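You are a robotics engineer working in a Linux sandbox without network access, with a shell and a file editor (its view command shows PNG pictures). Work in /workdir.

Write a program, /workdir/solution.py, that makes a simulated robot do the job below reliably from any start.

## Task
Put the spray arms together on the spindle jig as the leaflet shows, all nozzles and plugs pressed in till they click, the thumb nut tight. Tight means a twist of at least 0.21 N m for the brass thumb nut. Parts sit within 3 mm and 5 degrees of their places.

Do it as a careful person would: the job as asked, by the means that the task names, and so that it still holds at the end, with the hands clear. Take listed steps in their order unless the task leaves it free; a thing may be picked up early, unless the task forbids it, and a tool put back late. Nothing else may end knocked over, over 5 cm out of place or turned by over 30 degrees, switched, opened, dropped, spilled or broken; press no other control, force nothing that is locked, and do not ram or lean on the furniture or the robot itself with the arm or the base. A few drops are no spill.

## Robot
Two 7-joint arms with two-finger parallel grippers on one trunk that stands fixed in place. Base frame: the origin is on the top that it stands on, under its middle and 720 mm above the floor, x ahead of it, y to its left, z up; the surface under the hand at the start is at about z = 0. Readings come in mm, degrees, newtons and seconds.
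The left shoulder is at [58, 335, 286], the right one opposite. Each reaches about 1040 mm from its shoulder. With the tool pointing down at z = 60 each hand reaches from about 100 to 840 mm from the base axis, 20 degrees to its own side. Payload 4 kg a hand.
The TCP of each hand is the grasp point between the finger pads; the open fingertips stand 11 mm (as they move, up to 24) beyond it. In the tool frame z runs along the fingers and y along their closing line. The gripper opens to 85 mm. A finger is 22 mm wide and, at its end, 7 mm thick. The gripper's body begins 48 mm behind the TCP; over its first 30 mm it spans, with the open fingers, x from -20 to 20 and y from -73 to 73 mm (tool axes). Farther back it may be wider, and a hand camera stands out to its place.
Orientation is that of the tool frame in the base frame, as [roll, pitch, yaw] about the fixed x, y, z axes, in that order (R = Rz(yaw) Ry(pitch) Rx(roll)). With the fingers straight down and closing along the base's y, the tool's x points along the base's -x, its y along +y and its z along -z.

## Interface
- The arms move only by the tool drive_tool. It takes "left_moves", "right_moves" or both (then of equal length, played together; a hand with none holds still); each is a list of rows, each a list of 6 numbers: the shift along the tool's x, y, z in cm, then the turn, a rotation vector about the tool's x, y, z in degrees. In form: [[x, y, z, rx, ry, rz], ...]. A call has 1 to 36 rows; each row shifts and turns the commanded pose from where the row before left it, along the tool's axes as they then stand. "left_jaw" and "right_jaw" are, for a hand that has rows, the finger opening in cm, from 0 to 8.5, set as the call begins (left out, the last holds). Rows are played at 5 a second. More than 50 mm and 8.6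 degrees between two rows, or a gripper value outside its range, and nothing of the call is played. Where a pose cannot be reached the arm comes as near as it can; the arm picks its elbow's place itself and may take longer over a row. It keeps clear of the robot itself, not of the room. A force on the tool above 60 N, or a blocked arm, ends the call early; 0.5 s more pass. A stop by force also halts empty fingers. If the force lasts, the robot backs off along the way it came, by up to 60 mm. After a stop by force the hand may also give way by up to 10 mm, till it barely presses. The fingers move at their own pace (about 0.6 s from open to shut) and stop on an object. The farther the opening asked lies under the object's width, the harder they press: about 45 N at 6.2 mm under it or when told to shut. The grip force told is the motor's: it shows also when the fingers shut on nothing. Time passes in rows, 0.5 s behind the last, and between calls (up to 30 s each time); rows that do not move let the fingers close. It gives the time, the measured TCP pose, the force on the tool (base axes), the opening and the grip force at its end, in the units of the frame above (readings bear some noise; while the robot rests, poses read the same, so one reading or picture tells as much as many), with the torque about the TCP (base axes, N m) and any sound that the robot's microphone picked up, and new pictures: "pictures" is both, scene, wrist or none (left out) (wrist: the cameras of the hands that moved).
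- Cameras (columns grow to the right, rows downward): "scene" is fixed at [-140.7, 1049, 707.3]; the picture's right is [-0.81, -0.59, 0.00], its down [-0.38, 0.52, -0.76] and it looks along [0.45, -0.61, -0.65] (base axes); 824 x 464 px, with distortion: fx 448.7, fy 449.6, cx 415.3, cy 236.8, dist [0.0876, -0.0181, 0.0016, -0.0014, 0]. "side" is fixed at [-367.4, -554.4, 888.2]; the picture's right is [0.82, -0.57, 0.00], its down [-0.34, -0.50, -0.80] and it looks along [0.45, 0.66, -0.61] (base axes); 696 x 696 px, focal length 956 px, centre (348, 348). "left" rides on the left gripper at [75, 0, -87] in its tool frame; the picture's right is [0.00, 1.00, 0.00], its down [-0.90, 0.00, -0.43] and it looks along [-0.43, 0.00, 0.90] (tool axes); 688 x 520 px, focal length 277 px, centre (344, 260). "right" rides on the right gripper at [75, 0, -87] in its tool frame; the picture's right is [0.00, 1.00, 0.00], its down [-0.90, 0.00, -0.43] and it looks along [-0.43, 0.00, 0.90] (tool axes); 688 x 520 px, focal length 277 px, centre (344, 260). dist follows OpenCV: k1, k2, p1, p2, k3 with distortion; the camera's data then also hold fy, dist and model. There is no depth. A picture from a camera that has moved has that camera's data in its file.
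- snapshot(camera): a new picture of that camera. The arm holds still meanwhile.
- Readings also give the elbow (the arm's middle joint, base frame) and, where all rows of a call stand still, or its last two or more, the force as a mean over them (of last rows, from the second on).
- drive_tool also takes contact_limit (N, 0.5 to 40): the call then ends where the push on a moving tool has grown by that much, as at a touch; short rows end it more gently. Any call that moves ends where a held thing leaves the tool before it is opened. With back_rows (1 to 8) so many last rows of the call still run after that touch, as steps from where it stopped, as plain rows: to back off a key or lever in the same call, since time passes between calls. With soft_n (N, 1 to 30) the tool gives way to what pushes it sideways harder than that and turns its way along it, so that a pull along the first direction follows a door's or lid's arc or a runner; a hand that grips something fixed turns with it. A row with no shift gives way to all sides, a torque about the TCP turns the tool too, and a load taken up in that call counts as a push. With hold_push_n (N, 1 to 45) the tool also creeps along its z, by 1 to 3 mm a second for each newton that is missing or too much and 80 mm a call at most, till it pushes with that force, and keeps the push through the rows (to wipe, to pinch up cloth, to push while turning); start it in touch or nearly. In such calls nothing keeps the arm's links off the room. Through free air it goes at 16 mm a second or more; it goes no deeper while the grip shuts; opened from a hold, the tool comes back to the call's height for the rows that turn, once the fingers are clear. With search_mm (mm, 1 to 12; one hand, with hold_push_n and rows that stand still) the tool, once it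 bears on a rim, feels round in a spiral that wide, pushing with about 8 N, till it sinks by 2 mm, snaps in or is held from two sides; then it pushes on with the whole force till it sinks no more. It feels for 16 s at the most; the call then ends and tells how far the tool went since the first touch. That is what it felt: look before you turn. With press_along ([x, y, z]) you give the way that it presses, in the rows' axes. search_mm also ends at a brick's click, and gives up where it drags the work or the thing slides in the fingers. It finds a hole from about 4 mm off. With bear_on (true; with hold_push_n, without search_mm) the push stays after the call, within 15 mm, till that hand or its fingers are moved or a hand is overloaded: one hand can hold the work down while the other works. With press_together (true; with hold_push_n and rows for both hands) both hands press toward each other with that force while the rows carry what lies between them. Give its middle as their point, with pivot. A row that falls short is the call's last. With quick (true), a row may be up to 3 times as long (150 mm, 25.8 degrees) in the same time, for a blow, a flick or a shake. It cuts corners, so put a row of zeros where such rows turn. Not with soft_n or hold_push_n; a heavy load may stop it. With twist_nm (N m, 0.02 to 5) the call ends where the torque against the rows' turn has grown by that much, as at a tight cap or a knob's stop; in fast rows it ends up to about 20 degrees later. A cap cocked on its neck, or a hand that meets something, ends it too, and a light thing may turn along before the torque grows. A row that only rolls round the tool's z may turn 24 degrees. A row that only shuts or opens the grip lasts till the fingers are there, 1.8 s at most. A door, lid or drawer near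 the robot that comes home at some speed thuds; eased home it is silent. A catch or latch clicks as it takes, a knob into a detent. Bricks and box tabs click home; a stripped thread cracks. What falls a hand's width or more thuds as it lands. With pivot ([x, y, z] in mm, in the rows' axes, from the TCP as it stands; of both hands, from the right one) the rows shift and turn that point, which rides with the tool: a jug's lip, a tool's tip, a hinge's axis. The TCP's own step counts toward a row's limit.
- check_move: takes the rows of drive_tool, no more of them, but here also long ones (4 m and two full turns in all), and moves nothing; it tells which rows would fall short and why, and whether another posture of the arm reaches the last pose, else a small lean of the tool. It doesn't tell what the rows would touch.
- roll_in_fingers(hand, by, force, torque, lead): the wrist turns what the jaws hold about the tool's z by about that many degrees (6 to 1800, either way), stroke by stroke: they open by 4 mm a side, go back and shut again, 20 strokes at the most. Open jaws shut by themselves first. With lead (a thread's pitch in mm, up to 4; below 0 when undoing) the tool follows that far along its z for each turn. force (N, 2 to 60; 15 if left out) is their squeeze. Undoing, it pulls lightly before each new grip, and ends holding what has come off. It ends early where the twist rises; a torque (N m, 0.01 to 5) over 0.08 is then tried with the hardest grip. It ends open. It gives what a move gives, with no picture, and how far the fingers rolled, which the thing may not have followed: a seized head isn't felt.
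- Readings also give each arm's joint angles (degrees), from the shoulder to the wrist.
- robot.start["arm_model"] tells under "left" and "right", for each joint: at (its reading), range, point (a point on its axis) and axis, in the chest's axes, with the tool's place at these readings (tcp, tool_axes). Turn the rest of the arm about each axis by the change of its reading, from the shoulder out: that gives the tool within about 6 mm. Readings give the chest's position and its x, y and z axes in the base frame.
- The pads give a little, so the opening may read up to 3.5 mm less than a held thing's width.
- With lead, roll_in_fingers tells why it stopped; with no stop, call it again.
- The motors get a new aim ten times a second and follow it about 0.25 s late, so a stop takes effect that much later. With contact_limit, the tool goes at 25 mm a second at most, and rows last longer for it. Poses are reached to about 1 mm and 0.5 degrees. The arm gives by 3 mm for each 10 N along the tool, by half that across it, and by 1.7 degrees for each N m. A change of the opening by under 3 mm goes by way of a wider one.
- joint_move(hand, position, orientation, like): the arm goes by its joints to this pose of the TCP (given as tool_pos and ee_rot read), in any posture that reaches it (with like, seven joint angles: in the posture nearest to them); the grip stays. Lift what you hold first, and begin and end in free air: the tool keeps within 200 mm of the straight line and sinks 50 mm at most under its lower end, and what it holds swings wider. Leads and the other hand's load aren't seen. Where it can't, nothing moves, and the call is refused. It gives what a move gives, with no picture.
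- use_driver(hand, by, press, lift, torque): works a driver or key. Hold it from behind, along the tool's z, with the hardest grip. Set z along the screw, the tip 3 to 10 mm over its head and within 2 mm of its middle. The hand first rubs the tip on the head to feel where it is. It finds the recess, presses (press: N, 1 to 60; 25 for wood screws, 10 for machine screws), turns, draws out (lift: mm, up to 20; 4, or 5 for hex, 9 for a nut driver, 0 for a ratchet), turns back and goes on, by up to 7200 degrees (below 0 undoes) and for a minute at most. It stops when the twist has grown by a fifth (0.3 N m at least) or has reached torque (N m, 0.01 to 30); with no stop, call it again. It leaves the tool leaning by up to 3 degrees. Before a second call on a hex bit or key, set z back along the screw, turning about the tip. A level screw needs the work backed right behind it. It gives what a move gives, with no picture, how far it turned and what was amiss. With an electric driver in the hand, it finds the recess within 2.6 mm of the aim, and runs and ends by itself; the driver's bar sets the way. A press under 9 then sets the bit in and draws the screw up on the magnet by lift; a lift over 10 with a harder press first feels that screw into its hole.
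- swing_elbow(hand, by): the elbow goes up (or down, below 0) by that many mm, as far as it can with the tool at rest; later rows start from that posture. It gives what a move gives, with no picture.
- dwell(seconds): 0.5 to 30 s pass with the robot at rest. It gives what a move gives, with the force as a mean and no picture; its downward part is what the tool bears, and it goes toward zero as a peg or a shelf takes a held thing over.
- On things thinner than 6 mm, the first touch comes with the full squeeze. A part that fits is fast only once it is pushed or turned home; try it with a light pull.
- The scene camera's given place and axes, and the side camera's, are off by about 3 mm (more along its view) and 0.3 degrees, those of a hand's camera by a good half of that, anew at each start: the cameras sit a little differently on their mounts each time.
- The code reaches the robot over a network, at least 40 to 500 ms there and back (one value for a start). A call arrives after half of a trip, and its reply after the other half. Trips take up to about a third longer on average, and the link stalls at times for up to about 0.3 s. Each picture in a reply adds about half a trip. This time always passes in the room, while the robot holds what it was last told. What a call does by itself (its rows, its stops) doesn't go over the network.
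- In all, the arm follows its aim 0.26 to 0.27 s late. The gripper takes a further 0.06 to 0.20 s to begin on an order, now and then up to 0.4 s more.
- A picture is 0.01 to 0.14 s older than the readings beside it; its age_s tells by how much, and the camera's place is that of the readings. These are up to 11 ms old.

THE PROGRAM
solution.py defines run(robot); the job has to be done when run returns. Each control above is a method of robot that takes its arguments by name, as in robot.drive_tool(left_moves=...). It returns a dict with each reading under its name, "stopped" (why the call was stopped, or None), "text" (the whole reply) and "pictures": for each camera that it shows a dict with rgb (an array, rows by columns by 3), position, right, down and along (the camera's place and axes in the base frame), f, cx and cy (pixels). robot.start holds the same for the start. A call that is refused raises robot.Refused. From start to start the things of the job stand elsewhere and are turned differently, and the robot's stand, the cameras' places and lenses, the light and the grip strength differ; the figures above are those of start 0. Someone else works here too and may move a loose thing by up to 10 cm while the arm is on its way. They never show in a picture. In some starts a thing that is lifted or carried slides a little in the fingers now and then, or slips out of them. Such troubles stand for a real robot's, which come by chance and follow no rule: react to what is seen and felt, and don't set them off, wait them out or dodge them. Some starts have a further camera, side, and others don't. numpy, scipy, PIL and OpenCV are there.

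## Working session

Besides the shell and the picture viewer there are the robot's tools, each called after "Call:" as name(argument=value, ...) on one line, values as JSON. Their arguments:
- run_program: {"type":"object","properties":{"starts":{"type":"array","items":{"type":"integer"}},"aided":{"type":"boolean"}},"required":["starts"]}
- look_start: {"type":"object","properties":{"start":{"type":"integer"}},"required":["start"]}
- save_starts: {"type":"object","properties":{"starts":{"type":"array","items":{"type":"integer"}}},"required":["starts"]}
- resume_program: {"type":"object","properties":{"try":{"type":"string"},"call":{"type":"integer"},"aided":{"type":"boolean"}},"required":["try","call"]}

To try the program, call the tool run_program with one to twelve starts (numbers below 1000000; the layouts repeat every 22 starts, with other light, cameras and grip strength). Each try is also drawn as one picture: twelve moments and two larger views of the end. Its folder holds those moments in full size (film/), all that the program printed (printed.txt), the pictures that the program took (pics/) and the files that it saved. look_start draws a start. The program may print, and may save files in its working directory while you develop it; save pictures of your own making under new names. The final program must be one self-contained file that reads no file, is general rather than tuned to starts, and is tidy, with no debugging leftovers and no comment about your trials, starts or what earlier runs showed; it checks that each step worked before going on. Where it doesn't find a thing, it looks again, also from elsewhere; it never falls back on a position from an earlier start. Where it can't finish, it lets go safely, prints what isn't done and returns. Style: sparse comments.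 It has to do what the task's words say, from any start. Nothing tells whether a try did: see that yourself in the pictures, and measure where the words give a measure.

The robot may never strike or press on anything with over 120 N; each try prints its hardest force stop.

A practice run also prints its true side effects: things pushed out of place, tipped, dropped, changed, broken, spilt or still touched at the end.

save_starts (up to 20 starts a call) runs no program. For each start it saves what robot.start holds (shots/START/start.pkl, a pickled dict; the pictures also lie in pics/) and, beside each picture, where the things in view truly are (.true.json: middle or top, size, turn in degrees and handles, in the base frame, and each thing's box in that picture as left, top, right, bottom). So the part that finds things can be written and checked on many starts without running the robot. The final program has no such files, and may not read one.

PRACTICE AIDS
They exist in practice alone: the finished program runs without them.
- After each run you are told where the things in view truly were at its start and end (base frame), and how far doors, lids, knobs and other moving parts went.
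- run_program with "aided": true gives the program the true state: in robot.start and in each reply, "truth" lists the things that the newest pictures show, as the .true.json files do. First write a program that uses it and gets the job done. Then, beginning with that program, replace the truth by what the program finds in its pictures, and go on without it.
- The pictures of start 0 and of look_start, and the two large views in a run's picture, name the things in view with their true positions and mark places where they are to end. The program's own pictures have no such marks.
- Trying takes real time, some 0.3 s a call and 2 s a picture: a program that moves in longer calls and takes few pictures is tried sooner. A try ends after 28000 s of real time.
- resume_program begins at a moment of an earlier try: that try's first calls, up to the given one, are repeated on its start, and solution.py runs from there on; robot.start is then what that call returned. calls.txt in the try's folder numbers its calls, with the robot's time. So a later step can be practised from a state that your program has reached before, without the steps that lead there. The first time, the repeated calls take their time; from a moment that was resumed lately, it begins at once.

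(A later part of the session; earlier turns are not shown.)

```bash
cd /workdir && cat src/e_hand.py src/d_plan.py
```

```text
# ---------------------------------------------------------------- moving a hand

STILL = [0.0] * 6
HIGH_UP = np.array([400, 300, 380, -90, -10.0, 0])


class Trouble(Exception):
    """A step did not work out."""


class Refusal(Trouble):
    """The robot did not take a call."""


class Hand:
    def __init__(self, robot, side):
        self.robot, self.side = robot, side
        self.mount, self.sounds, self.load = np.zeros(6), "", None
        self.read(robot.start)

    def read(self, reply):
        self.point = np.array(reply[f"{self.side}_tool_pos"], float)
        self.axes = Rotation.from_euler("xyz", reply[f"{self.side}_ee_rot"], degrees=True).as_matrix()
        self.force = np.array(reply[f"{self.side}_ft_force"], float)
        self.elbow = np.array(reply[f"{self.side}_elbow"], float)
        self.joints = np.array(reply[f"{self.side}_joint angles"], float)
        self.gap, self.stopped = reply[f"{self.side}_finger_gap"], reply.get("stopped")
        self.sounds += str(reply.get("heard", ""))
        self.pose = np.r_[self.point, angles_of(self.axes)]

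    @property
    def where(self):
        return frame(self.point, self.axes)

    def call(self, control, **options):
        try:
            reply = getattr(self.robot, control)(**options)
        except self.robot.Refused as refusal:
            raise Refusal(f"the robot refused a move ({refusal})") from refusal
        self.read(reply)
        log_reply(self, control, options, reply)  #DBG
        if self.load and self.gap < self.load.least:
            raise Trouble(f"the {self.load.kind.name} slipped out of the fingers")
        return reply

    def drive(self, rows, gap=None, **options):
        if gap is not None:
            options[f"{self.side}_jaw"] = float(gap) / 10
        return self.call("drive_tool", **{f"{self.side}_moves": rows}, **options)

    def follow(self, poses, **options):
        points, axes = np.r_[[self.point], poses[:, :3]], np.r_[[self.axes], all_tool_axes(poses)]
        rows = [np.r_[axes[k].T @ (points[k + 1] - points[k]) / 10, turn_of(axes[k].T @ axes[k + 1])].tolist()
                for k in range(len(poses))]
        for start in range(0, len(rows), 36):
            self.drive(rows[start:start + 36], **options)
            if self.stopped:
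                break

    def move(self, pose, step=25, **options):
        """Straight to the pose, in rows of step mm."""
        change = pose - self.pose
        change[3] = wrap(change[3])
        count = int(max(norm(change[:3]) / step, norm(change[3:]) / 7)) + 1
        self.follow(self.pose + np.outer(np.arange(1, count + 1) / count, change), **options)

    def close_in(self, pose, tolerance=1.0, **options):
        for _ in range(3):
            self.move(pose, **options)
            if self.stopped or np.abs(pose[:3] - self.point).max() < tolerance:
                break

    def set_gap(self, gap):
        self.drive([STILL] * 2, max(gap, 0))

    def balls(self, gap=None):
        """The hand and what it holds."""
        balls = hand_balls(max(self.gap, gap or 0))
        return np.r_[balls, thing_balls(self.load)] if self.load else balls

    def blocks(self):
        wrist = self.point - HAND_LENGTH * self.axes[:, 2]
        return [rod(SHOULDER[self.side], self.elbow, 55), rod(self.elbow, wrist, 55),
                rod(wrist, self.point - 40 * self.axes[:, 2], 95)]

    @property
    def wrist_flipped(self):
        return self.joints[5] < 0

    def take_posture(self, steps):
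        """Go by the joints to the posture that the planning expects for this pose."""
        joints = postures(self.side, self.pose[None])[0][0]
        angles = Rotation.from_matrix(self.axes).as_euler("xyz", degrees=True)
        place = {"position": self.point.tolist(), "orientation": angles.tolist()}
        with suppress(Refusal):
            for left in range(steps, 0, -1):
                self.call("joint_move", hand=self.side, like=(self.joints + (joints - self.joints) / left).tolist(), **place)

    def raise_elbow(self, tolerance, blocks):
        """Bring a stray elbow back over the line from shoulder to wrist."""
        room = clearance(self.side, self.pose[None], self.balls(), blocks)[0]
        if abs(self.joints[2]) > 45 and room > 30 and not self.wrist_flipped:
            self.take_posture(int(abs(self.joints[2]) / 30))
        elbow = postures(self.side, self.pose[None])[1][0]
        if abs(self.joints[2]) < 85 and norm(elbow - self.elbow) > tolerance:
            self.call("swing_elbow", hand=self.side, by=float(max(elbow[2] - self.elbow[2], 0) + 20))

    def go_along(self, path, blocks, gap):
        """Follow the path in stretches, minding the elbow; tells whether the hand kept to it."""
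        for start, end in itertools.pairwise(np.linspace(0, len(path) - 1, len(path) // 16 + 2, dtype=int)):
            self.follow(path[start:end + 1], gap=gap)
            if self.stopped:
                raise Trouble("the hand met something on its way")
            there = norm(path[end, :3] - self.point) < 10 and norm(turn_of(all_tool_axes(path[end]).T @ self.axes)) < 3
            if self.side == "left":
                self.raise_elbow(90 if there else 30, blocks)
            if not there:
                return False
        return True

    def travel(self, goal, blocks, gap=None):
        if self.wrist_flipped and goal is not HIGH_UP:
            self.travel(HIGH_UP, blocks)
            self.take_posture(1)
        for _ in range(4):
            path = find_path(self.side, self.pose, goal, self.balls(gap), blocks)
            if path is None:
                raise Trouble("there is no clear way for the hand")
            if self.go_along(path, blocks, gap):
                return
        raise Trouble("the hand does not get to its place")

    def load_has_shifted(self):
        """Measure anew how a long load lies between the pads, in which it may slide or swing."""
        views, load, pads = [self.look()], self.load, UP * (finger_reach(self.gap) - 5)
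        swung = [self.where @ frame(pads, about_y(angle)) @ frame(-pads) @ load.where for angle in range(-48, 49, 8)]
        fits = [fit(views, load.kind, where, [2, 1, 2, 1e-3, 10, 1e-3], self.axes, (6, 4, 3, 2, 1.5)) for where in swung]
        score, where = max(((agreement(views[0], load.kind, where), where) for where in fits), key=first)
        seen = replace(load, where=np.linalg.inv(self.where) @ where)
        shifted = score > 0.5 and norm(thing_balls(seen) - thing_balls(load)).max() > 4
        log('   in hand', round(score, 2), seen.middle - load.middle, turn_of(seen.where[:3, :3] @ load.where[:3, :3].T)[1].round(1), norm(thing_balls(seen) - thing_balls(load)).max().round(1), shifted)  #DBG
        if score < 0.25:
            raise Trouble(f"the {load.kind.name} hangs askew in the fingers")
        self.load = seen if shifted else load
        return shifted

    def look(self):
        log('  look')  #DBG
        reply = self.robot.snapshot(camera=self.side)
        self.truth = reply.get('truth')  #DBG
        return View(reply["pictures"][self.side], self.gap, self.mount)


# ---------------------------------------------------------------- reach and clearance

UPPER_ARM, FOREARM, HAND_LENGTH = 420.8, 314.3, 309.5
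SHOULDER = {"left": np.array([60.0, 330.0, 286.0]), "right": np.array([60.0, -330.0, 286.0])}
JOINT_LOW = np.array([-165, -2, -1, 16, -150, 12, -155])
JOINT_HIGH = np.array([165, 110, 1, 142, 150, 112, 155])
LEAST_LEAN = 12  # with the upper arm more upright than this, a swing lets the elbow wander


def all_tool_axes(poses):
    """Tool axes for poses given as x, y, z, yaw, tilt, roll."""
    return Rotation.from_euler("ZYX", poses[..., 3:] * [1, -1, 1], degrees=True).as_matrix() * [-1, 1, -1]


def angles_of(axes):
    return Rotation.from_matrix(axes * [-1, 1, -1]).as_euler("ZYX", degrees=True) * [1, -1, 1]


def raised(poses, height):
    return poses + [0, 0, height, 0, 0, 0]


def drawn_back(poses, distance):
    return poses - distance * all_tool_axes(poses)[..., 2] @ np.eye(3, 6)


def from_column(points):
    return norm(points[..., :2] - SHOULDER["left"][:2])


def backed(poses, height):
    """Raised; next to the arm's column and at a tall or leaning part also drawn back along the fingers."""
    share = np.clip((140 - from_column(poses)) / 30, (poses[..., 2] > 135) | (np.abs(poses[..., 5]) > 20), 1)[..., None]
    return raised(poses, height) + share * (drawn_back(poses, height) - poses) * [1, 1, 0, 0, 0, 0]


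def postures(side, poses):
    """Elbow-up joint angles (signs of the left arm), elbows and wrists."""
    axes = all_tool_axes(poses)
    wrist = poses[:, :3] - HAND_LENGTH * axes[:, :, 2]
    w = wrist - SHOULDER[side]
    cosine = (norm(w) ** 2 - UPPER_ARM ** 2 - FOREARM ** 2) / (2 * UPPER_ARM * FOREARM)
    bend = np.arccos(np.clip(cosine, -1, 1))
    swing = np.arctan2(w[:, 1], w[:, 0])
    lean = np.arctan2(norm(w[:, :2]), w[:, 2]) - np.arctan2(FOREARM * np.sin(bend), UPPER_ARM + FOREARM * np.cos(bend))
    forearm = Rotation.from_euler("ZY", np.c_[swing, lean + bend]).as_matrix()
    m = forearm.transpose(0, 2, 1) @ axes * [-1, -1, 1]
    joints = np.degrees(np.c_[-swing, lean, 0 * lean, bend, np.arctan2(m[:, 1, 2], m[:, 0, 2]),
                              np.arccos(np.clip(m[:, 2, 2], -1, 1)), np.arctan2(m[:, 2, 1], -m[:, 2, 0])])
    upper = np.c_[np.sin(lean) * np.cos(swing), np.sin(lean) * np.sin(swing), np.cos(lean)]
    return joints, SHOULDER[side] + UPPER_ARM * upper, wrist


def joint_room(joints):
    return np.minimum(joints - JOINT_LOW, JOINT_HIGH - joints)[:, [0, 1, 3, 4, 5, 6]].min(1)


def finger_reach(gap):
    """How far the fingertips stand beyond the TCP."""
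    return np.sqrt(57.1 ** 2 - (gap / 2 - 4.9) ** 2) - 32.8


def hand_balls(gap):
    """Balls (x, y, z, radius) that cover the hand, in the tool frame."""
    g, tip = gap / 2, finger_reach(gap)
    balls = [(0, 0, z, r) for z, r in ((-125, 50), (-165, 48), (-210, 50), (-260, 54))]
    balls += [(82, 0, -97, 27), (55, 0, -112, 17), (-44, 0, -92, 24), (-44, 0, -110, 24)]
    balls += [(58, y, -151, 32) for y in (-28, 0, 28)]
    balls += [(x, y, z, 12) for x in (-8, 8) for y in (-12, 0, 12) for z in (-60, -76, -92)]
    balls += [(x, 0, -50, 2) for x in (-17, 17)]
    for s in (-1, 1):
        balls += [(x, s * y, tip - z, 0) for x in (-11, 0, 11) for y in (g, g + 8.5) for z in (0, 8, 17, 27)]
        knuckle, link, elbow = np.array([(g + 13, tip - 42), (g + 24, tip - 50), (52 + 0.25 * g, -66 - 0.4 * g)])
        for t, x in itertools.product((0, 0.3, 0.65, 1), (-7, 7)):
            y, z = knuckle + t * (elbow - knuckle)
            balls.append((x, s * y, z, 11 + 3 * t))
        balls += [(0, s * y, z, 12) for y, z in np.linspace(link, elbow, 4)[:3]] + [(0, s * 35, -85, 22)]
    return np.array(balls, float)


def block(centre, half, axes=np.eye(3), rounding=0.0):
    return np.r_[centre, half, axes.ravel(), rounding]


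def post(place, radius, low, high):
    return block(at_height(place, (low + high) / 2), (radius, radius, (high - low) / 2), rounding=radius)


def rod(a, b, radius):
    along = (b - a) / norm(b - a)
    axes = Rotation.align_vectors([along], [UP])[0].as_matrix()
    return block((a + b) / 2, (radius, radius, norm(b - a) / 2 + 0.6 * radius), axes, radius)


def block_top(b):
    return b[2] + np.abs(b[12:15]) @ b[3:6]


def shrunk(b, by):
    return b - block(np.zeros(3), np.full(3, by), np.zeros((3, 3)), by)


def distances(points, blocks):
    """Signed distance from each point to the nearest of the blocks."""
    nearest = np.full(points.shape[:-1], 500.0)
    low, high = points.reshape(-1, 3).min(0), points.reshape(-1, 3).max(0)
    for b in blocks:
        if norm(b[:3] - np.clip(b[:3], low, high)) - norm(b[3:6]) > 100:
            continue
        q = np.abs((points - b[:3]) @ b[6:15].reshape(3, 3)) - b[3:6]
        qx, qy, qz = q[..., 0] + b[15], q[..., 1] + b[15], q[..., 2]
        flat = np.hypot(np.maximum(qx, 0), np.maximum(qy, 0)) + np.minimum(np.maximum(qx, qy), 0) - b[15]
        d = np.hypot(np.maximum(flat, 0), np.maximum(qz, 0)) + np.minimum(np.maximum(flat, qz), 0)
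        nearest = np.minimum(nearest, d)
    return nearest


# The arms' columns, the zone that the arm keeps free round the left one, and the camera pole.
ROBOT_FIXTURES = [
    post(SHOULDER["left"], 50, 0, 340), post(SHOULDER["right"], 52, 0, 340),
    post((63.6, 335), 50, 17, 115), post((63.6, 335), 53, 25, 115), post((63.6, 335), 55.5, 34, 115),
    post((0, 0), 54, 0, 62), post((0, 0), 34, 0, 90), block((-20, 0, 96), (99, 31, 13), rounding=8),
    post((-90, 0), 40, 70, 124), rod(np.array([-5.0, 0, 110]), np.array([-260.0, 0, 800]), 24),
]


def clearance(side, poses, balls, blocks):
    """Least distance of the hand, its load and the arm from the blocks, for each pose."""
    points = poses[:, None, :3] + balls[:, :3] @ all_tool_axes(poses).transpose(0, 2, 1)
    hand = (distances(points, blocks) - balls[:, 3]).min(1)
    _, elbow, wrist = postures(side, poses)
    links = np.stack([wrist + t * (elbow - wrist) for t in (0, 0.25, 0.5, 0.75, 1)]
                     + [(2 * elbow + SHOULDER[side]) / 3], 1)
    tall = [b for b in blocks if block_top(b) > 150]
    return np.minimum(hand, distances(links, tall).min(1) - 65)


def to_polar(side, pose):
    """Bearing and radius about the shoulder, height, yaw clear of the last joint's stop, tilt, roll."""
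    offset = pose[:3] - SHOULDER[side]
    bearing = heading(offset)
    twist = postures(side, pose[None])[0][0, 6]
    return np.r_[bearing, norm(offset[:2]), pose[2], wrap(pose[3] - bearing + 180 + twist) - twist, pose[4:]]


def from_polar(side, rows):
    bearing = np.radians(rows[:, 0])
    x, y = SHOULDER[side][:2, None] + rows[:, 1] * [np.cos(bearing), np.sin(bearing)]
    return np.c_[x, y, rows[:, 2], rows[:, 0] + rows[:, 3] + 180, rows[:, 4:]]


def polar_path(side, corners, pace=1.0):
    """Poses along the corners, spaced to fit the rows of one drive."""
    legs = [np.linspace(a, b, 25)[1:] for a, b in zip(corners, corners[1:])]
    fine = from_polar(side, np.vstack([corners[0]] + legs))
    steps = np.diff(fine, axis=0) / pace
    run = np.r_[0, np.cumsum(np.maximum(norm(steps[:, :3]) / 44, norm(steps[:, 3:]) / 7.8) + 1e-9)]
    marks = np.linspace(0, run[-1], max(2, int(np.ceil(run[-1])) + 1))
    return np.array([np.interp(marks, run, column) for column in fine.T]).T


def plain_ways(side, a, b):
    """Ways round the shoulder, straight or by a higher and wider arc, the shortest first."""
    def via(row, other, height, radius, share):
        corner = row + share * (other - row)
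        corner[1:3] = radius or row[1], max(row[2], height)
        return corner

    options = [[a, b]]
    for choice in itertools.product((110, 150, 190, 240, 320, 400), (None, 420, 320), (0, 0.2)):
        early, late = via(a, b, *choice), via(b, a, *choice)
        options += [[a, early, late, b], [a, early, b], [a, late, b]]
    return sorted((polar_path(side, corners) for corners in options), key=len)


def winding_way(side, a, b, spare, least):
    """Grow a tree of clear legs from each end till the two meet, then leave out the needless corners."""
    scale, chance = np.array([4, 1, 1, 1.5, 3, 6]), np.random.default_rng(0)

    def advance(row, aim):
        leg = np.linspace(row, aim, int(norm((aim - row) * scale) / 12) + 2)
        clear = int(np.cumprod(spare(from_polar(side, leg[1:])) > least).sum())
        return aim if clear == len(leg) - 1 else leg[int(0.7 * clear)]

    def grow(tree, aim):
        branch = tree[norm((np.array([branch[-1] for branch in tree]) - aim) * scale).argmin()]
        tree.append(branch + [advance(branch[-1], aim)])
        return tree[-1][-1]

    trees = [[[a]], [[b]]]
    for number in range(1000):
        own, other = trees[number % 2], trees[1 - number % 2]
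        aim = own[chance.integers(len(own))][-1] + chance.normal((0, 15, 20, 0, 0, 0), chance.choice((20, 60, 150))) / scale
        tip = grow(own, aim)
        if grow(other, tip) is tip:
            corners, kept = trees[0][-1] + trees[1][-1][::-1], [a]
            while corners:
                k = next((k for k in range(len(corners) - 1, 0, -1) if advance(kept[-1], corners[k]) is corners[k]), 0)
                kept, corners = kept + [corners[k]], corners[k + 1:]
            return np.vstack([from_polar(side, a[None])] + [polar_path(side, leg, 0.45)[1:] for leg in zip(kept, kept[1:])])
    return None


def find_path(side, start, goal, balls, blocks):
    """A clear way between two poses, or None. Near its ends it may be as tight as they are."""
    ends = np.array([start, goal])
    end_clear, end_joints = clearance(side, ends, balls, blocks) - 1, postures(side, ends)[0]
    end_room = min(joint_room(end_joints).min() - 1.5, 0)

    def spare(poses):
        joints = postures(side, poses)[0]
        lean = (end_joints[:, 1] + 0.3 * np.abs(joints[:, :1] - end_joints[:, 0])).min(1).clip(max=LEAST_LEAN) - 4
        smooth = np.abs(np.diff(joints, axis=0, prepend=joints[:1])).max(1) < 20
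        wanted = np.minimum(14, (end_clear + 0.1 * norm(poses[:, None, :3] - ends[:, :3])).min(1))
        least = np.minimum(wanted / 2, wanted)
        share = (clearance(side, poses, balls, blocks) - least) / np.maximum(least, 1)
        return np.where((joint_room(joints) >= end_room) & (joints[:, 1] > lean) & smooth, share, -1)

    a, b = to_polar(side, start), to_polar(side, goal)
    best, most = None, 0.4
    for number, path in enumerate(plain_ways(side, a, b)):
        margin = spare(ndimage.zoom(path, (2 - 1 / len(path), 1), order=1)).min()
        if margin > most:
            best, most = path, margin
        if most > 1 - number / 200:
            break
    for least in (0.8, 0):
        if best is None:
            best = winding_way(side, a, b, spare, least)
    return best


def thing_blocks(thing):
    kind, axes = thing.kind, thing.where[:3, :3]
    if kind.length:
        return [block(thing.middle, (a[0], b[1], kind.height / 2), axes) for a, b in zip(kind.edge, kind.edge[1:] or kind.edge)]
    return [block(thing.middle, (kind.width / 2, kind.width / 2, kind.height / 2), axes, kind.width / 2)]


def thing_balls(thing):
    kind = thing.kind
    xs = np.linspace(-1, 1, 21) * (kind.length / 2 - 10) if kind.length else [0]
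    centres = placed(thing.where, box(xs, (0,), (kind.height / 2,)))
    return np.c_[centres, np.full(len(centres), 16)]


def spanned(where, xs, ys, zs, rounding=0.0):
    low, high = np.array([xs, ys, zs], float).T
    return block(placed(where, (low + high) / 2), (high - low) / 2, where[:3, :3], rounding)


def jig_blocks(jig):
    cradles = [spanned(jig @ frame(0 * UP, about_z(angle)), (span - 6, span + 6), (-half, half), (0, top + 1))
               for angle, (span, half, top) in CRADLES.items()]
    return cradles + [spanned(jig, (-135, 135), (-157, 157), (0, PLATE_TOP), 125),
                      post(jig[:2, 3], 6, 0, SPINDLE_TOP), post(jig[:2, 3], 17, 0, COLLAR_TOP)]


def room_blocks(station):
    """What is built round the jig's station: table, wall, rack, utensil board and leaflet stand."""
    spans = [((-2000, 2000), (-2000, 2000), (-200, 0)), ((360, 500), (-2000, 2000), (0, 50)),
             ((378, 900), (-2000, 2000), (0, 2000)), ((-160, 500), (570, 1200), (0, 2000)),
             ((-158, 192), (-900, -422), (0, 22)), ((-140, 175), (-900, -450), (0, 60)), ((250, 360), (-212, 212), (0, 150))]
    leaflet = block(placed(station, np.array([272.0, 0, 112])), (40, 213, 157), station[:3, :3] @ about_y(29.4))
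    return [spanned(station, *span) for span in spans] + [leaflet]


def screens(station, jig):
    """The tall bodies that hide parts of the table, in convex pieces."""
    heights = np.linspace(0, 1, 16)
    leaflet = [placed(station, box((160 + 150 * t, 358), (-213, 0, 213), (268 * t,))) for t in heights]
    column = [circle(48, 345 * t, SHOULDER["left"]) for t in heights]
    pole = [circle(24, 100 + 500 * t, (-190 * t, 0)) for t in heights]
    pieces = [np.r_[a, b] for layers in (leaflet, column, pole) for a, b in zip(layers, layers[1:])]
    pieces += [placed(jig, solid) for solid in JIG.solids[2:]]
    return pieces + [np.r_[circle(51, 0), circle(51, 50)], box((-125, 76), (-29, 29), (86, 108))]
```

```bash
cd /workdir && cat src/g_job.py
```

```text
# ---------------------------------------------------------------- choosing a grip

HOVER, OPENING, AT_EASE, PAD, FETCHING = 45, 11, 7, 11, 4.5
FINGERTIPS = {BUSH: 1.5, WASH_ARM: 3, SLEEVE: 13, RINSE_ARM: 3, THRUST_RING: 1.5, NUT: 4.5}
TILTS = (0, 10, -10, 20, -20, 30, -30, 40, -40, 46, -50, -60)


def hold(kind, tilt=0, offset=0, along=0, fingertips=None):
    """An upright part between the pads: offset toward their lower corner, and an arm shifted along itself."""
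    axes = tool_axes(0, tilt).T
    up = axes[:, 2]
    width = 2 * np.interp(abs(along) - PAD, *np.transpose(kind.edge[::-1])) if kind.length else kind.width
    height = (fingertips or FINGERTIPS.get(kind, kind.stem + 2)) + (PAD - offset) * abs(up[0]) - 5 * up[2]
    return Load(kind, frame([offset * np.sign(tilt), 0, finger_reach(width) - 5] - axes @ [along, 0, height], axes), width)


def upright_holds(kind):
    """The ways to hold a standing part, each with its handicap. The heavy wash arm swings if held off its middle."""
    for along in (0, 46, -46, 68, -68) if kind.length else (0,):
        for tilt in TILTS:
            offset = min(6, 0.24 * abs(tilt))
            handicap = 0.04 * abs(tilt) + abs(along) * (0.25 if kind is WASH_ARM else 0.09)
            yield handicap, hold(kind, tilt, offset, along)
            if abs(tilt) > 25:
                yield handicap + 1, hold(kind, tilt, offset / 3, along)


def low_holds(kind, stance):
    """Holds with the very ends of the fingers, to fetch a standing part from a corner."""
    head = (kind.height + stance * kind.stem) / 2
    for tilt in TILTS:
        offset = PAD - (head - 5) / max(abs(np.sin(np.radians(tilt))), 0.1)
        yield 0.04 * abs(tilt), hold(kind, tilt, np.clip(offset, -5, 6), fingertips=1.5)


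def flipped(load):
    return replace(load, where=load.turned([180, 0, 0]))


def lying_hold(kind, tilt, ahead, corner):
    """A lying part, its top pointing ahead (1) or back (-1), with the pads' lower corner that far from its foot."""
    axes, part = tool_axes(0, tilt).T, about_y(90 * ahead)
    tip = [PAD * np.sign(tilt), 0, finger_reach(kind.width)]
    return Load(kind, frame(tip + axes @ (min(kind.width / 2 - 1.4, 8) * UP - corner * part[:, 2]), axes @ part), kind.width)


def skewed_hold(kind, tilt, skew, shift):
    """A lying part taken at any angle to its axis, and shifted along the pads."""
    axes, part = tool_axes(0, tilt).T, about_z(skew) @ about_y(90)
    across = np.vstack(kind.solids) @ part[1]
    middle = np.array([(kind.stem + kind.height) / 2 * part[0, 2], (across.min() + across.max()) / 2, 0])
    tip = [PAD * np.sign(tilt), 0, finger_reach(np.ptp(across))]
    aim = [np.sign(tilt) * (45 - abs(tilt)) / 5 + shift, 0, kind.width / 2 - 1.5]
    return Load(kind, frame(tip + axes @ (aim - middle), axes @ part), np.ptp(across))


def turning_holds(kind, stance):
    """Holds in which a fallen part can be set down a quarter turn nearer to upright."""
    for handicap, tilt in ((0, -50), (0.3, 40), (0.6, 32), (0.6, -60), (1, -45)):
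        lean, span = np.sign(tilt), 2 * PAD * np.cos(np.radians(tilt))
        if kind.length:
            yield handicap, flipped(hold(kind, tilt, 4)) if stance else hold(kind, tilt, 4)
        elif stance:
            yield span / 10, lying_hold(kind, tilt, lean, kind.height - 2 - span)
        else:
            yield handicap, lying_hold(kind, tilt, -lean, span + 2)


def fetching_holds(kind, stance):
    """Holds that only serve to bring a part into the open as it is."""
    if stance == ON_EDGE:
        return [(handicap, Load(kind, load.turned([roll, 0, 0]), kind.height))
                for handicap, load in upright_holds(kind) for roll in (90, -90)]
    if stance:
        ways = list(upright_holds(kind)) if stance == 1 or kind.length else []
        ways += [] if kind.length else list(low_holds(kind, stance))
        return [(handicap, load if stance == 1 else flipped(load)) for handicap, load in ways]
    choices = itertools.product((0, 15, -15, 30, -30, 44, -45), range(0, 360, 30), (0, 4, -4, 8, -8))
    return [(0.01 * abs(tilt) + abs(np.sin(np.radians(2 * skew))) + abs(wrap(skew, 180)) / 90 + abs(shift) / 5,
             skewed_hold(kind, tilt, skew, shift)) for tilt, skew, shift in choices if not kind.length]


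def holds(kind, stance, askew=False):
    """The ways to hold a part: handicap, load, and the stance in which it then goes to an open place (None: to the jig)."""
    ways = [(handicap + FETCHING, load, stance) for handicap, load in fetching_holds(kind, stance)]
    if stance < 1 and not askew:
        ways += [(handicap, load, stance + 1) for handicap, load in turning_holds(kind, stance)]
    elif stance == 1 and not askew:
        ways += [(handicap, load, None) for handicap, load in upright_holds(kind)]
    return sorted(ways, key=first)


def poses_for(load, where):
    """Poses that have the load at that place."""
    spins = range(0, 360, 180 if load.kind.length or abs(where[2, 2]) < 0.5 else 10)
    axes = np.array([where[:3, :3] @ about_z(spin) @ load.where[:3, :3].T for spin in spins])
    axes = axes[(np.abs(axes[:, 2, 1]) < 0.1 + abs(where[2, 1])) & (axes[:, 2, 2] < -0.35)]
    return np.c_[where[:3, 3] - axes @ load.where[:3, 3], angles_of(axes)] if len(axes) else np.zeros((0, 6))


def nearest_pose(load, where, like):
    poses = poses_for(load, where)
    return poses[norm(wrap(poses - like)[:, 3:]).argmin()]


def ease(poses, width, above, lift, blocks):
    """The room that the hand has on its way to each pose; the fingertips may come close to what is below them."""
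    balls = np.r_[hand_balls(width and width + OPENING), [ball for ball in hand_balls(width) if not ball[3]]]
    level = (poses[:, 2:3] + all_tool_axes(poses)[:, 2] @ balls[:, :3].T).min(1).max()
    tall = [b for b in blocks if block_top(b) > level - 1]
    room = np.minimum(AT_EASE, clearance("left", poses, balls[balls[:, 3] > 0], blocks))
    for height in np.linspace(0, lift, 4):
        room = np.minimum(room, joint_room(postures("left", above(poses, height))[0]) * 2 + 3)
        hopeful = room > -3
        if hopeful.any():
            room[hopeful] = np.minimum(room[hopeful], clearance("left", above(poses[hopeful], height), balls, tall))
    return room


def touching(point, blocks):
    """Poses with the lowest corner of the shut fingers on the point, the roomy and upright ones first."""
    poses = box(range(0, 360, 15), (0, 15, -15, 30, -30, 45, -45, -60), (0, 15, -15, 30, -30)) @ np.eye(3, 6, 3)
    axes = all_tool_axes(poses)
    tips = np.c_[-np.sign(axes[:, 2, :2].round(2)) * [PAD - 1, 6], np.full(len(poses), finger_reach(0))]
    poses[:, :3] = point - (axes @ tips[:, :, None])[:, :, 0]
    room = ease(poses, 0, drawn_back, HOVER, blocks)
    order = np.argsort(0.05 * norm(poses[:, 4:]) - room)
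    return poses[order[room[order] > 0.5]]


def way_out(thing, blocks, chance):
    """A pose on top of a cornered part, and the stroke that draws it toward the open. A lying part goes along its axis."""
    corners = placed(thing.where, np.vstack(thing.kind.solids))
    crown = at_height(placed(thing.where, UP * (thing.kind.stem + thing.kind.height) / 2), corners[:, 2].max())
    walls, strokes = [b for b in blocks if block_top(b) > corners[:, 2].min() + 1], []
    for angle in range(0, 360, 30) if thing.stance else heading(thing.where[:, 2]) + np.array([0, 25, -25, 180, 155, 205]):
        steps = np.outer(range(5, 46, 5), about_z(angle)[:, 0])
        count = np.cumprod(distances(corners + steps[:, None], walls).min(1) > -2).sum()
        for step in steps[1:count][::-2]:
            openness = distances(crown + step + np.outer((0, 30, 70), UP), walls).clip(max=60).mean()
            strokes.append((openness + 0.2 * min(from_column(crown + step), 230) + chance.uniform(0, 6), step @ np.eye(3, 6)))
    poses = touching(crown, blocks)
    for _, stroke in sorted(strokes, key=first, reverse=True) if len(poses) else ():
        room = np.minimum(ease(poses, 0, lambda rows, share: rows + share * stroke, 1, blocks),
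                          ease(poses + stroke, 0, drawn_back, HOVER, blocks))
        if room.max() > 0.5:
            return poses[np.argmax(room > room.max() / 2)], stroke
    return None


def in_sight(poses, point, blocks):
    cameras = poses[:, :3] + all_tool_axes(poses) @ CAMERA
    sights = point + np.linspace(0.15, 0.9, 16)[:, None] * (cameras[:, None] - point)
    return distances(sights, [b for b in blocks if block_top(b) > 35]).min(1) > 6


def lift_over(kind, place):
    """How far above its place a part is clear of the spindle, the hole or the table."""
    if place[2, 3] < COLLAR_TOP - 1 or place[2, 2] < 0.9:
        return HOVER
    return 24 if kind in HOLES else SPINDLE_TOP + 14 - place[2, 3]


# ---------------------------------------------------------------- the job

STEPS = [BUSH, WASH_ARM, WASH_NOZZLE, LARGE_PLUG, SLEEVE, RINSE_ARM, RINSE_NOZZLE, SMALL_PLUG, THRUST_RING, NUT]
PARKED = np.array([390, -520, 330, -150, 0.0, 0])
NUT_START, NUT_SEAT = 110.7, 102
NUT_TRAVEL = 360 * (NUT_START - NUT_SEAT) / THREAD_PITCH


class Job:
    def __init__(self, robot):
        self.hand, self.other = Hand(robot, "left"), Hand(robot, "right")
        self.bench = Bench(self.hand)
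        self.tried, self.tight = [], False

    def mounted(self, kind):
        return [thing for thing in self.bench.mounted if thing.kind is kind]

    def seats(self, kind):
        """The free places for a part of this kind."""
        if kind in HOLES:
            arm, spans = self.mounted(HOLES[kind][0])[0], HOLES[kind][1]
            seats = [arm.where @ frame((x, 0, arm.kind.height - kind.stem)) for x in spans]
            seats = [seat for seat in seats if all(norm((seat - peg.where)[:2, 3]) > 10 for peg in self.mounted(kind))]
            return sorted(seats, key=lambda seat: from_column(seat[:3, 3]))
        height = COLLAR_TOP + sum(thing.kind.height for thing in self.bench.mounted if thing.kind not in HOLES)
        seat = self.bench.jig @ frame(UP * (NUT_START if kind is NUT else height), about_z(90 * (kind is WASH_ARM)))
        return [] if self.mounted(kind) else [seat]

    def easiest(self, load, places, without=None, taking=False):
        """The room, the pose and the place where the load is best set or taken. Blind or tried poses count for less."""
        best, blocks = (-np.inf, None, None), self.bench.blocks(without)
        for place in places:
            poses = poses_for(load, place)
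            if len(poses) and best[0] < AT_EASE:
                doubts = sum(norm(wrap(poses - pose)) < 25 for pose in self.tried)
                if taking:
                    room = ease(poses, load.width, backed, HOVER, blocks)
                    doubts += ~in_sight(backed(poses, HOVER), without.middle, blocks)
                else:
                    room = ease(poses, load.width, raised, lift_over(load.kind, place), blocks)
                room = np.where(room > 1, 1 + (room - 1) * 0.2 ** doubts, room)
                joints = postures("left", np.r_[[self.hand.pose], poses])[0]
                effort = np.abs(joints[1:] - joints[0]).max(1) - 3 * np.minimum(joint_room(joints[1:]), 25)
                k = (room - 0.002 * effort).argmax()
                best = max(best, (room[k], poses[k], place), key=first)
        return best

    def handy_places(self, thing, stance):
        """Open places for a part in that stance, if possible those from which its next step is easy."""
        places = self.bench.open_places(thing, stance, thing.middle)
        goals = self.seats(thing.kind) if stance > 0 else self.bench.open_places(thing, stance + 1, thing.middle)
        onward = [load for handicap, load, _ in holds(thing.kind, stance)
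                  if handicap < FETCHING and self.easiest(load, goals, thing)[0] > 3]
        return [place for place in places
                if any(self.easiest(load, [place], thing, taking=True)[0] > 5 for load in onward)] or places

    def plan(self, things):
        """The part to take next, the way to hold it, the pose for that and where it goes; nothing if there is no room."""
        best = (-np.inf, -np.inf)
        for thing in sorted(things, key=lambda thing: (thing.stance == 1, from_column(thing.middle))):
            goals = {None: self.seats(thing.kind)}
            for handicap, load, stance in holds(thing.kind, thing.stance, thing.askew):
                if best[0] < AT_EASE - handicap:
                    room, pose, _ = self.easiest(load, [thing.levelled()], thing, taking=True)
                    if room > 0.5 and room - handicap > best[0]:
                        if stance not in goals:
                            goals[stance] = self.handy_places(thing, stance)
                        room = min(room, self.easiest(load, goals[stance], thing)[0])
                        if room > 0.5:
                            places = None if stance is None else goals[stance]
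                            best = max(best, (room - handicap, room, thing, load, pose, places), key=first)
            if best[1] > 3:
                break
        if best[1] > 0: log('plan', best[2].kind.name, best[2].where[:3, 3], 'room', round(best[1], 1), best[4], 'stance', best[2].stance, 'relay' * bool(best[5]))  #DBG
        return best[2:]

    def drag_out(self, thing):
        """Draw a cornered part along under the shut fingers, if they can reach it, and look for it anew."""
        hand, bench = self.hand, self.bench
        way = way_out(thing, bench.blocks(thing), bench.chance)
        log('drag', thing.kind.name, thing.middle, thing.stance, way)  #DBG
        if way:
            pose, stroke = way
            self.touch(pose, 6)
            start = raised(hand.pose, -1.5)
            hand.move(start)
            hand.move(start + stroke, step=4, contact_limit=15)
            hand.move(drawn_back(hand.pose, HOVER), step=8)
        bench.loose.remove(thing)
        bench.search_near(thing.middle)

    def touch(self, pose, play):
        """Bring the shut fingers down on what is expected at the pose; tells whether it was there."""
        hand = self.hand
        hand.set_gap(0)
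        hand.travel(drawn_back(pose, HOVER), self.bench.blocks())
        hand.close_in(drawn_back(pose, play + 8), step=8)
        hand.move(drawn_back(pose, 3), step=2, contact_limit=2)
        if not hand.stopped:
            hand.move(raised(pose, -5), step=1, contact_limit=2)
        return bool(hand.stopped)

    def pick(self, thing, load, pose):
        hand, bench = self.hand, self.bench
        self.tried.append(pose)
        hand.travel(backed(pose, HOVER), bench.blocks(), gap=load.width + OPENING)
        bench.confirm(thing)
        hand.move(backed(nearest_pose(load, thing.levelled(), pose), max(thing.kind.height, 20) + 2), step=10)
        bench.confirm(thing)
        pose = nearest_pose(load, thing.levelled(), pose)
        hand.move(backed(pose, 5), step=5, contact_limit=4)
        if not hand.stopped:
            hand.close_in(pose, 1.9, step=3, contact_limit=4)
        if hand.point[2] < pose[2] + 2:
            hand.set_gap(load.least - 8)
        bench.loose.remove(thing)
        if not load.least < hand.gap < load.width + (6 if thing.askew else 2):
            hand.set_gap(load.width + OPENING)
            hand.move(backed(pose, HOVER))
            raise Trouble(f"the {thing.kind.name} could not be gripped")
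        foot = placed(np.linalg.inv(hand.where), thing.levelled()[:3, 3])
        log('   held', foot - load.where[:3, 3])  #DBG
        hand.load = Load(thing.kind, frame((foot[0], load.where[1, 3], foot[2]), load.where[:3, :3]), load.width)
        self.tried.pop()
        hand.move(backed(pose, HOVER), step=12)

    def carry(self, places):
        """Bring the load over the best of the places."""
        hand = self.hand
        room, pose, place = self.easiest(hand.load, places)
        if room < 0:
            raise Trouble(f"there is no room to set the {hand.load.kind.name}")
        log('put', hand.load.kind.name, place[:3, 3], 'room', round(room, 1), pose)  #DBG
        self.tried.append(pose)
        hand.travel(raised(pose, lift_over(hand.load.kind, place)), self.bench.blocks())
        return pose, place

    def release(self, lift):
        hand = self.hand
        width, hand.load = hand.load.width, None
        hand.set_gap(width + OPENING - 2)
        hand.move(backed(hand.pose, max(lift, 35)), step=12)

    def set_down(self, places):
        hand, kind = self.hand, self.hand.load.kind
        pose, place = self.carry(places)
        hand.move(raised(pose, 6), step=5, contact_limit=3)
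        if not hand.stopped:
            hand.move(raised(pose, -9), step=1, contact_limit=2)
        self.release(HOVER)
        if (part := Thing(kind, place)).stance == ON_EDGE:
            self.bench.search_near(part.middle)
        else:
            self.bench.loose.append(part)

    def press(self, force, search):
        down = self.hand.axes.T @ -UP
        self.hand.drive([STILL] * 4, hold_push_n=force, search_mm=search, press_along=down.tolist())

    def slide_on(self, pose, lift):
        """Lower the load along the spindle; tells whether it was felt to go all the way."""
        hand, before, aim = self.hand, np.inf, pose[:2]
        hand.move(raised(pose, lift - 8), step=5)
        for _ in range(5):
            hand.move(raised(pose, min(5, hand.point[2] - pose[2] - 1)), step=4, contact_limit=5)
            if not hand.stopped:
                hand.move(raised(pose, -5), step=1.5, contact_limit=4)
            short = hand.point[2] - pose[2]
            if short < 1.5 or before - 1 < short < 6:
                return short < 1.5
            self.press(9, 4 if short < before - 1 else 7)
            if norm(hand.point[:2] - aim) > 11:
                break
            pose, before = np.r_[hand.point[:2], pose[2:]], short
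        hand.move(raised(pose, lift), step=5)
        raise Trouble(f"the {hand.load.kind.name} does not go down the spindle")

    def click_in(self, pose):
        """Feel for the hole and press; tells whether the peg clicked or only went in."""
        hand, stem = self.hand, self.hand.load.kind.stem
        hand.sounds = ""
        for search in (5, 8):
            hand.move(raised(pose, stem + 6), step=5)
            hand.move(raised(pose, -2), step=1.5, contact_limit=3)
            self.press(30, search)
            if "snap" in hand.sounds or hand.point[2] < pose[2] + stem - 4:
                return "snap" in hand.sounds
            hand.move(raised(hand.pose, 8), step=4)
        hand.move(raised(pose, 24))
        raise Trouble(f"the {hand.load.kind.name} did not go into its hole")

    def push_home(self, peg):
        """Press on a peg's head with the shut fingers; tells whether it clicked or was felt to be down."""
        hand, down = self.hand, False
        for pose in touching(placed(peg.where, UP * peg.kind.height), self.bench.blocks())[:1]:
            if self.touch(pose, peg.kind.stem):
                hand.sounds = ""
                self.press(35, 1)
                down = "snap" in hand.sounds or abs(hand.point[2] - pose[2]) < 2
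            log('   pushed', hand.point[2] - pose[2], down)  #DBG
            hand.move(drawn_back(pose, HOVER), step=8)
        return down

    def accept(self, part, views):
        bench, kind = self.bench, part.kind
        self.tried, bench.cleared, bench.leeway = [], [], 0
        bench.loose = [thing for thing in bench.loose if thing.kind is not kind or norm(thing.middle - part.middle) > 15]
        bench.mounted.append(part)
        if kind in ARMS or kind in HOLES:
            bench.realign(views, self.mounted(HOLES[kind][0])[0] if kind in HOLES else part)

    def mount(self):
        hand, kind = self.hand, self.hand.load.kind
        pose, seat = self.carry(self.seats(kind))
        if kind in ARMS and hand.load_has_shifted():
            self.tried.pop()
            pose, seat = self.carry(self.seats(kind))
        lift, part = lift_over(kind, seat), Thing(kind, seat)
        felt = self.click_in(pose) if kind in HOLES else self.slide_on(pose, lift)
        log('   seated', (hand.where @ hand.load.where)[:3, 3] - seat[:3, 3], felt)  #DBG
        self.release(lift)
        views = [hand.look()]
        seen = self.bench.is_seated(views, part)
        if not ((felt or self.push_home(part)) if kind in HOLES else seen or felt and kind not in ARMS):
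            raise Trouble(f"the {kind.name} does not sit in its place")
        self.accept(part, views)

    def next_move(self, kind):
        """Mount one part of this kind, or bring it nearer to that."""
        bench = self.bench
        if all(thing.kind is not kind for thing in bench.loose):
            bench.hunt(kind)
        things = [thing for thing in bench.loose if thing.kind is kind]
        if not things:
            self.take_stock(kind)
            raise Trouble(f"the {kind.name} was not found")
        plan = self.plan(things)
        if not plan:
            if kind not in ARMS:
                self.drag_out(things[0])
            bench.leeway = min(bench.leeway + 1.5, 4)
            raise Trouble(f"there is no room to grip the {kind.name}")
        thing, load, pose, places = plan
        self.pick(thing, load, pose)
        if places:
            self.set_down(places)
        else:
            self.mount()

    def take_stock(self, kind):
        """Measure the jig anew, and accept parts of this kind that turn out to sit in their places."""
        views = self.bench.follow_jig()
        for part in [Thing(kind, seat) for seat in self.seats(kind)]:
            near = showing(views, kind, part.where)
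            if self.bench.is_seated(near, part) and (kind not in HOLES or self.push_home(part)):
                self.accept(part, views)

    def free_hand(self):
        hand, load = self.hand, self.hand.load
        if load and hand.gap < load.least:
            self.release(HOVER)
        elif load:
            self.set_down([place for stance in (1, -1, ON_EDGE, 0) for place in self.bench.open_places(load, stance, hand.point)])

    def recover(self, kind):
        """After a trouble: empty the hand, see how things stand on the jig, and look for what has been lost."""
        spot = self.hand.point
        self.free_hand()
        if norm((spot - self.bench.jig[:3, 3])[:2]) < 160 + kind.length / 2:
            self.take_stock(kind)
        if kind in self.bench.missing():
            self.bench.search_near(spot)

    def fit_parts(self, kind):
        troubles, upset = [], False
        for _ in range(20 + 2 * SET[kind]):
            try:
                if upset:
                    self.recover(kind)
                    upset = False
                if len(self.mounted(kind)) == SET[kind]:
                    return
                self.next_move(kind)
            except Trouble as trouble:
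                log('TROUBLE', trouble); print(trouble)  #DBG
                upset = True
                troubles.append((str(trouble), len(self.bench.mounted)))
                if troubles.count(troubles[-1]) > 7:
                    raise
        raise Trouble(f"the {kind.name} keeps giving trouble")

    def roll(self, by, torque):
        reply = self.hand.call("roll_in_fingers", hand="left", by=float(by), force=20, torque=torque,
                               lead=float(np.sign(by)) * THREAD_PITCH)
        return abs(reply["fingers rolled"]), "torque" in (self.hand.stopped or "")

    def screw_down(self, nut, torque):
        """Grip the nut and run it down; tells whether it came to a stop at that torque, after its whole travel."""
        hand, rolled = self.hand, 0
        grip = nearest_pose(hold(NUT), nut.where, np.r_[nut.middle, heading(nut.middle - SHOULDER["left"]) - 100, 0, 0])
        hand.travel(raised(grip, 30), self.bench.blocks(), gap=NUT.width + 12)
        hand.move(raised(grip, 12), step=6)
        hand.close_in(grip, step=4, contact_limit=5)
        travel, stopped = 360 * (nut.where[2, 3] - NUT_SEAT) / THREAD_PITCH, False
        while rolled < travel + 400 and not stopped:
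            angle, stopped = self.roll(min(1200, travel + 450 - rolled), torque)
            rolled += max(angle, 30)
        if stopped and rolled < travel - 500:
            self.roll(-rolled, torque)
            hand.set_gap(NUT.width + 12)
            stopped = False
        hand.move(raised(hand.pose, 40))
        return stopped

    def tighten(self):
        hand, nut = self.hand, self.mounted(NUT)[0]
        for torque in (0.3, 0.3, 0.27, 0.24):
            self.tight = self.screw_down(nut, torque)
            views, seated = [hand.look()], Thing(NUT, frame(at_height(nut.middle, NUT_SEAT)))
            if self.bench.is_seated(views, seated):
                nut.where = seated.where
            if self.tight:
                return
        raise Trouble("the thumb nut does not come tight")

    def assemble(self):
        bench = self.bench
        self.other.travel(PARKED, bench.blocks() + self.hand.blocks())
        bench.parked = self.other.blocks()
        bench.survey(bench.find_jig())
        for kind in STEPS:
            self.fit_parts(kind)
        self.tighten()

    def withdraw(self):
        self.free_hand()
        self.hand.travel(raised(self.hand.pose, max(230 - self.hand.point[2], 0)), self.bench.blocks())

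    def left_to_do(self):
        steps = [f"fit {count} x {kind.name}" for kind in STEPS if (count := SET[kind] - len(self.mounted(kind)))]
        return steps + ["tighten the thumb nut"] * (not self.tight)


def run(robot):
    job = Job(robot)
    for stage in (job.assemble, job.withdraw):
        try:
            stage()
        except Trouble as trouble:
            print(f"Stopped: {trouble}.")
    steps = job.left_to_do()
    print(f"Not done: {', '.join(steps)}." if steps else "The spray arms are assembled and the thumb nut is tight.")
```

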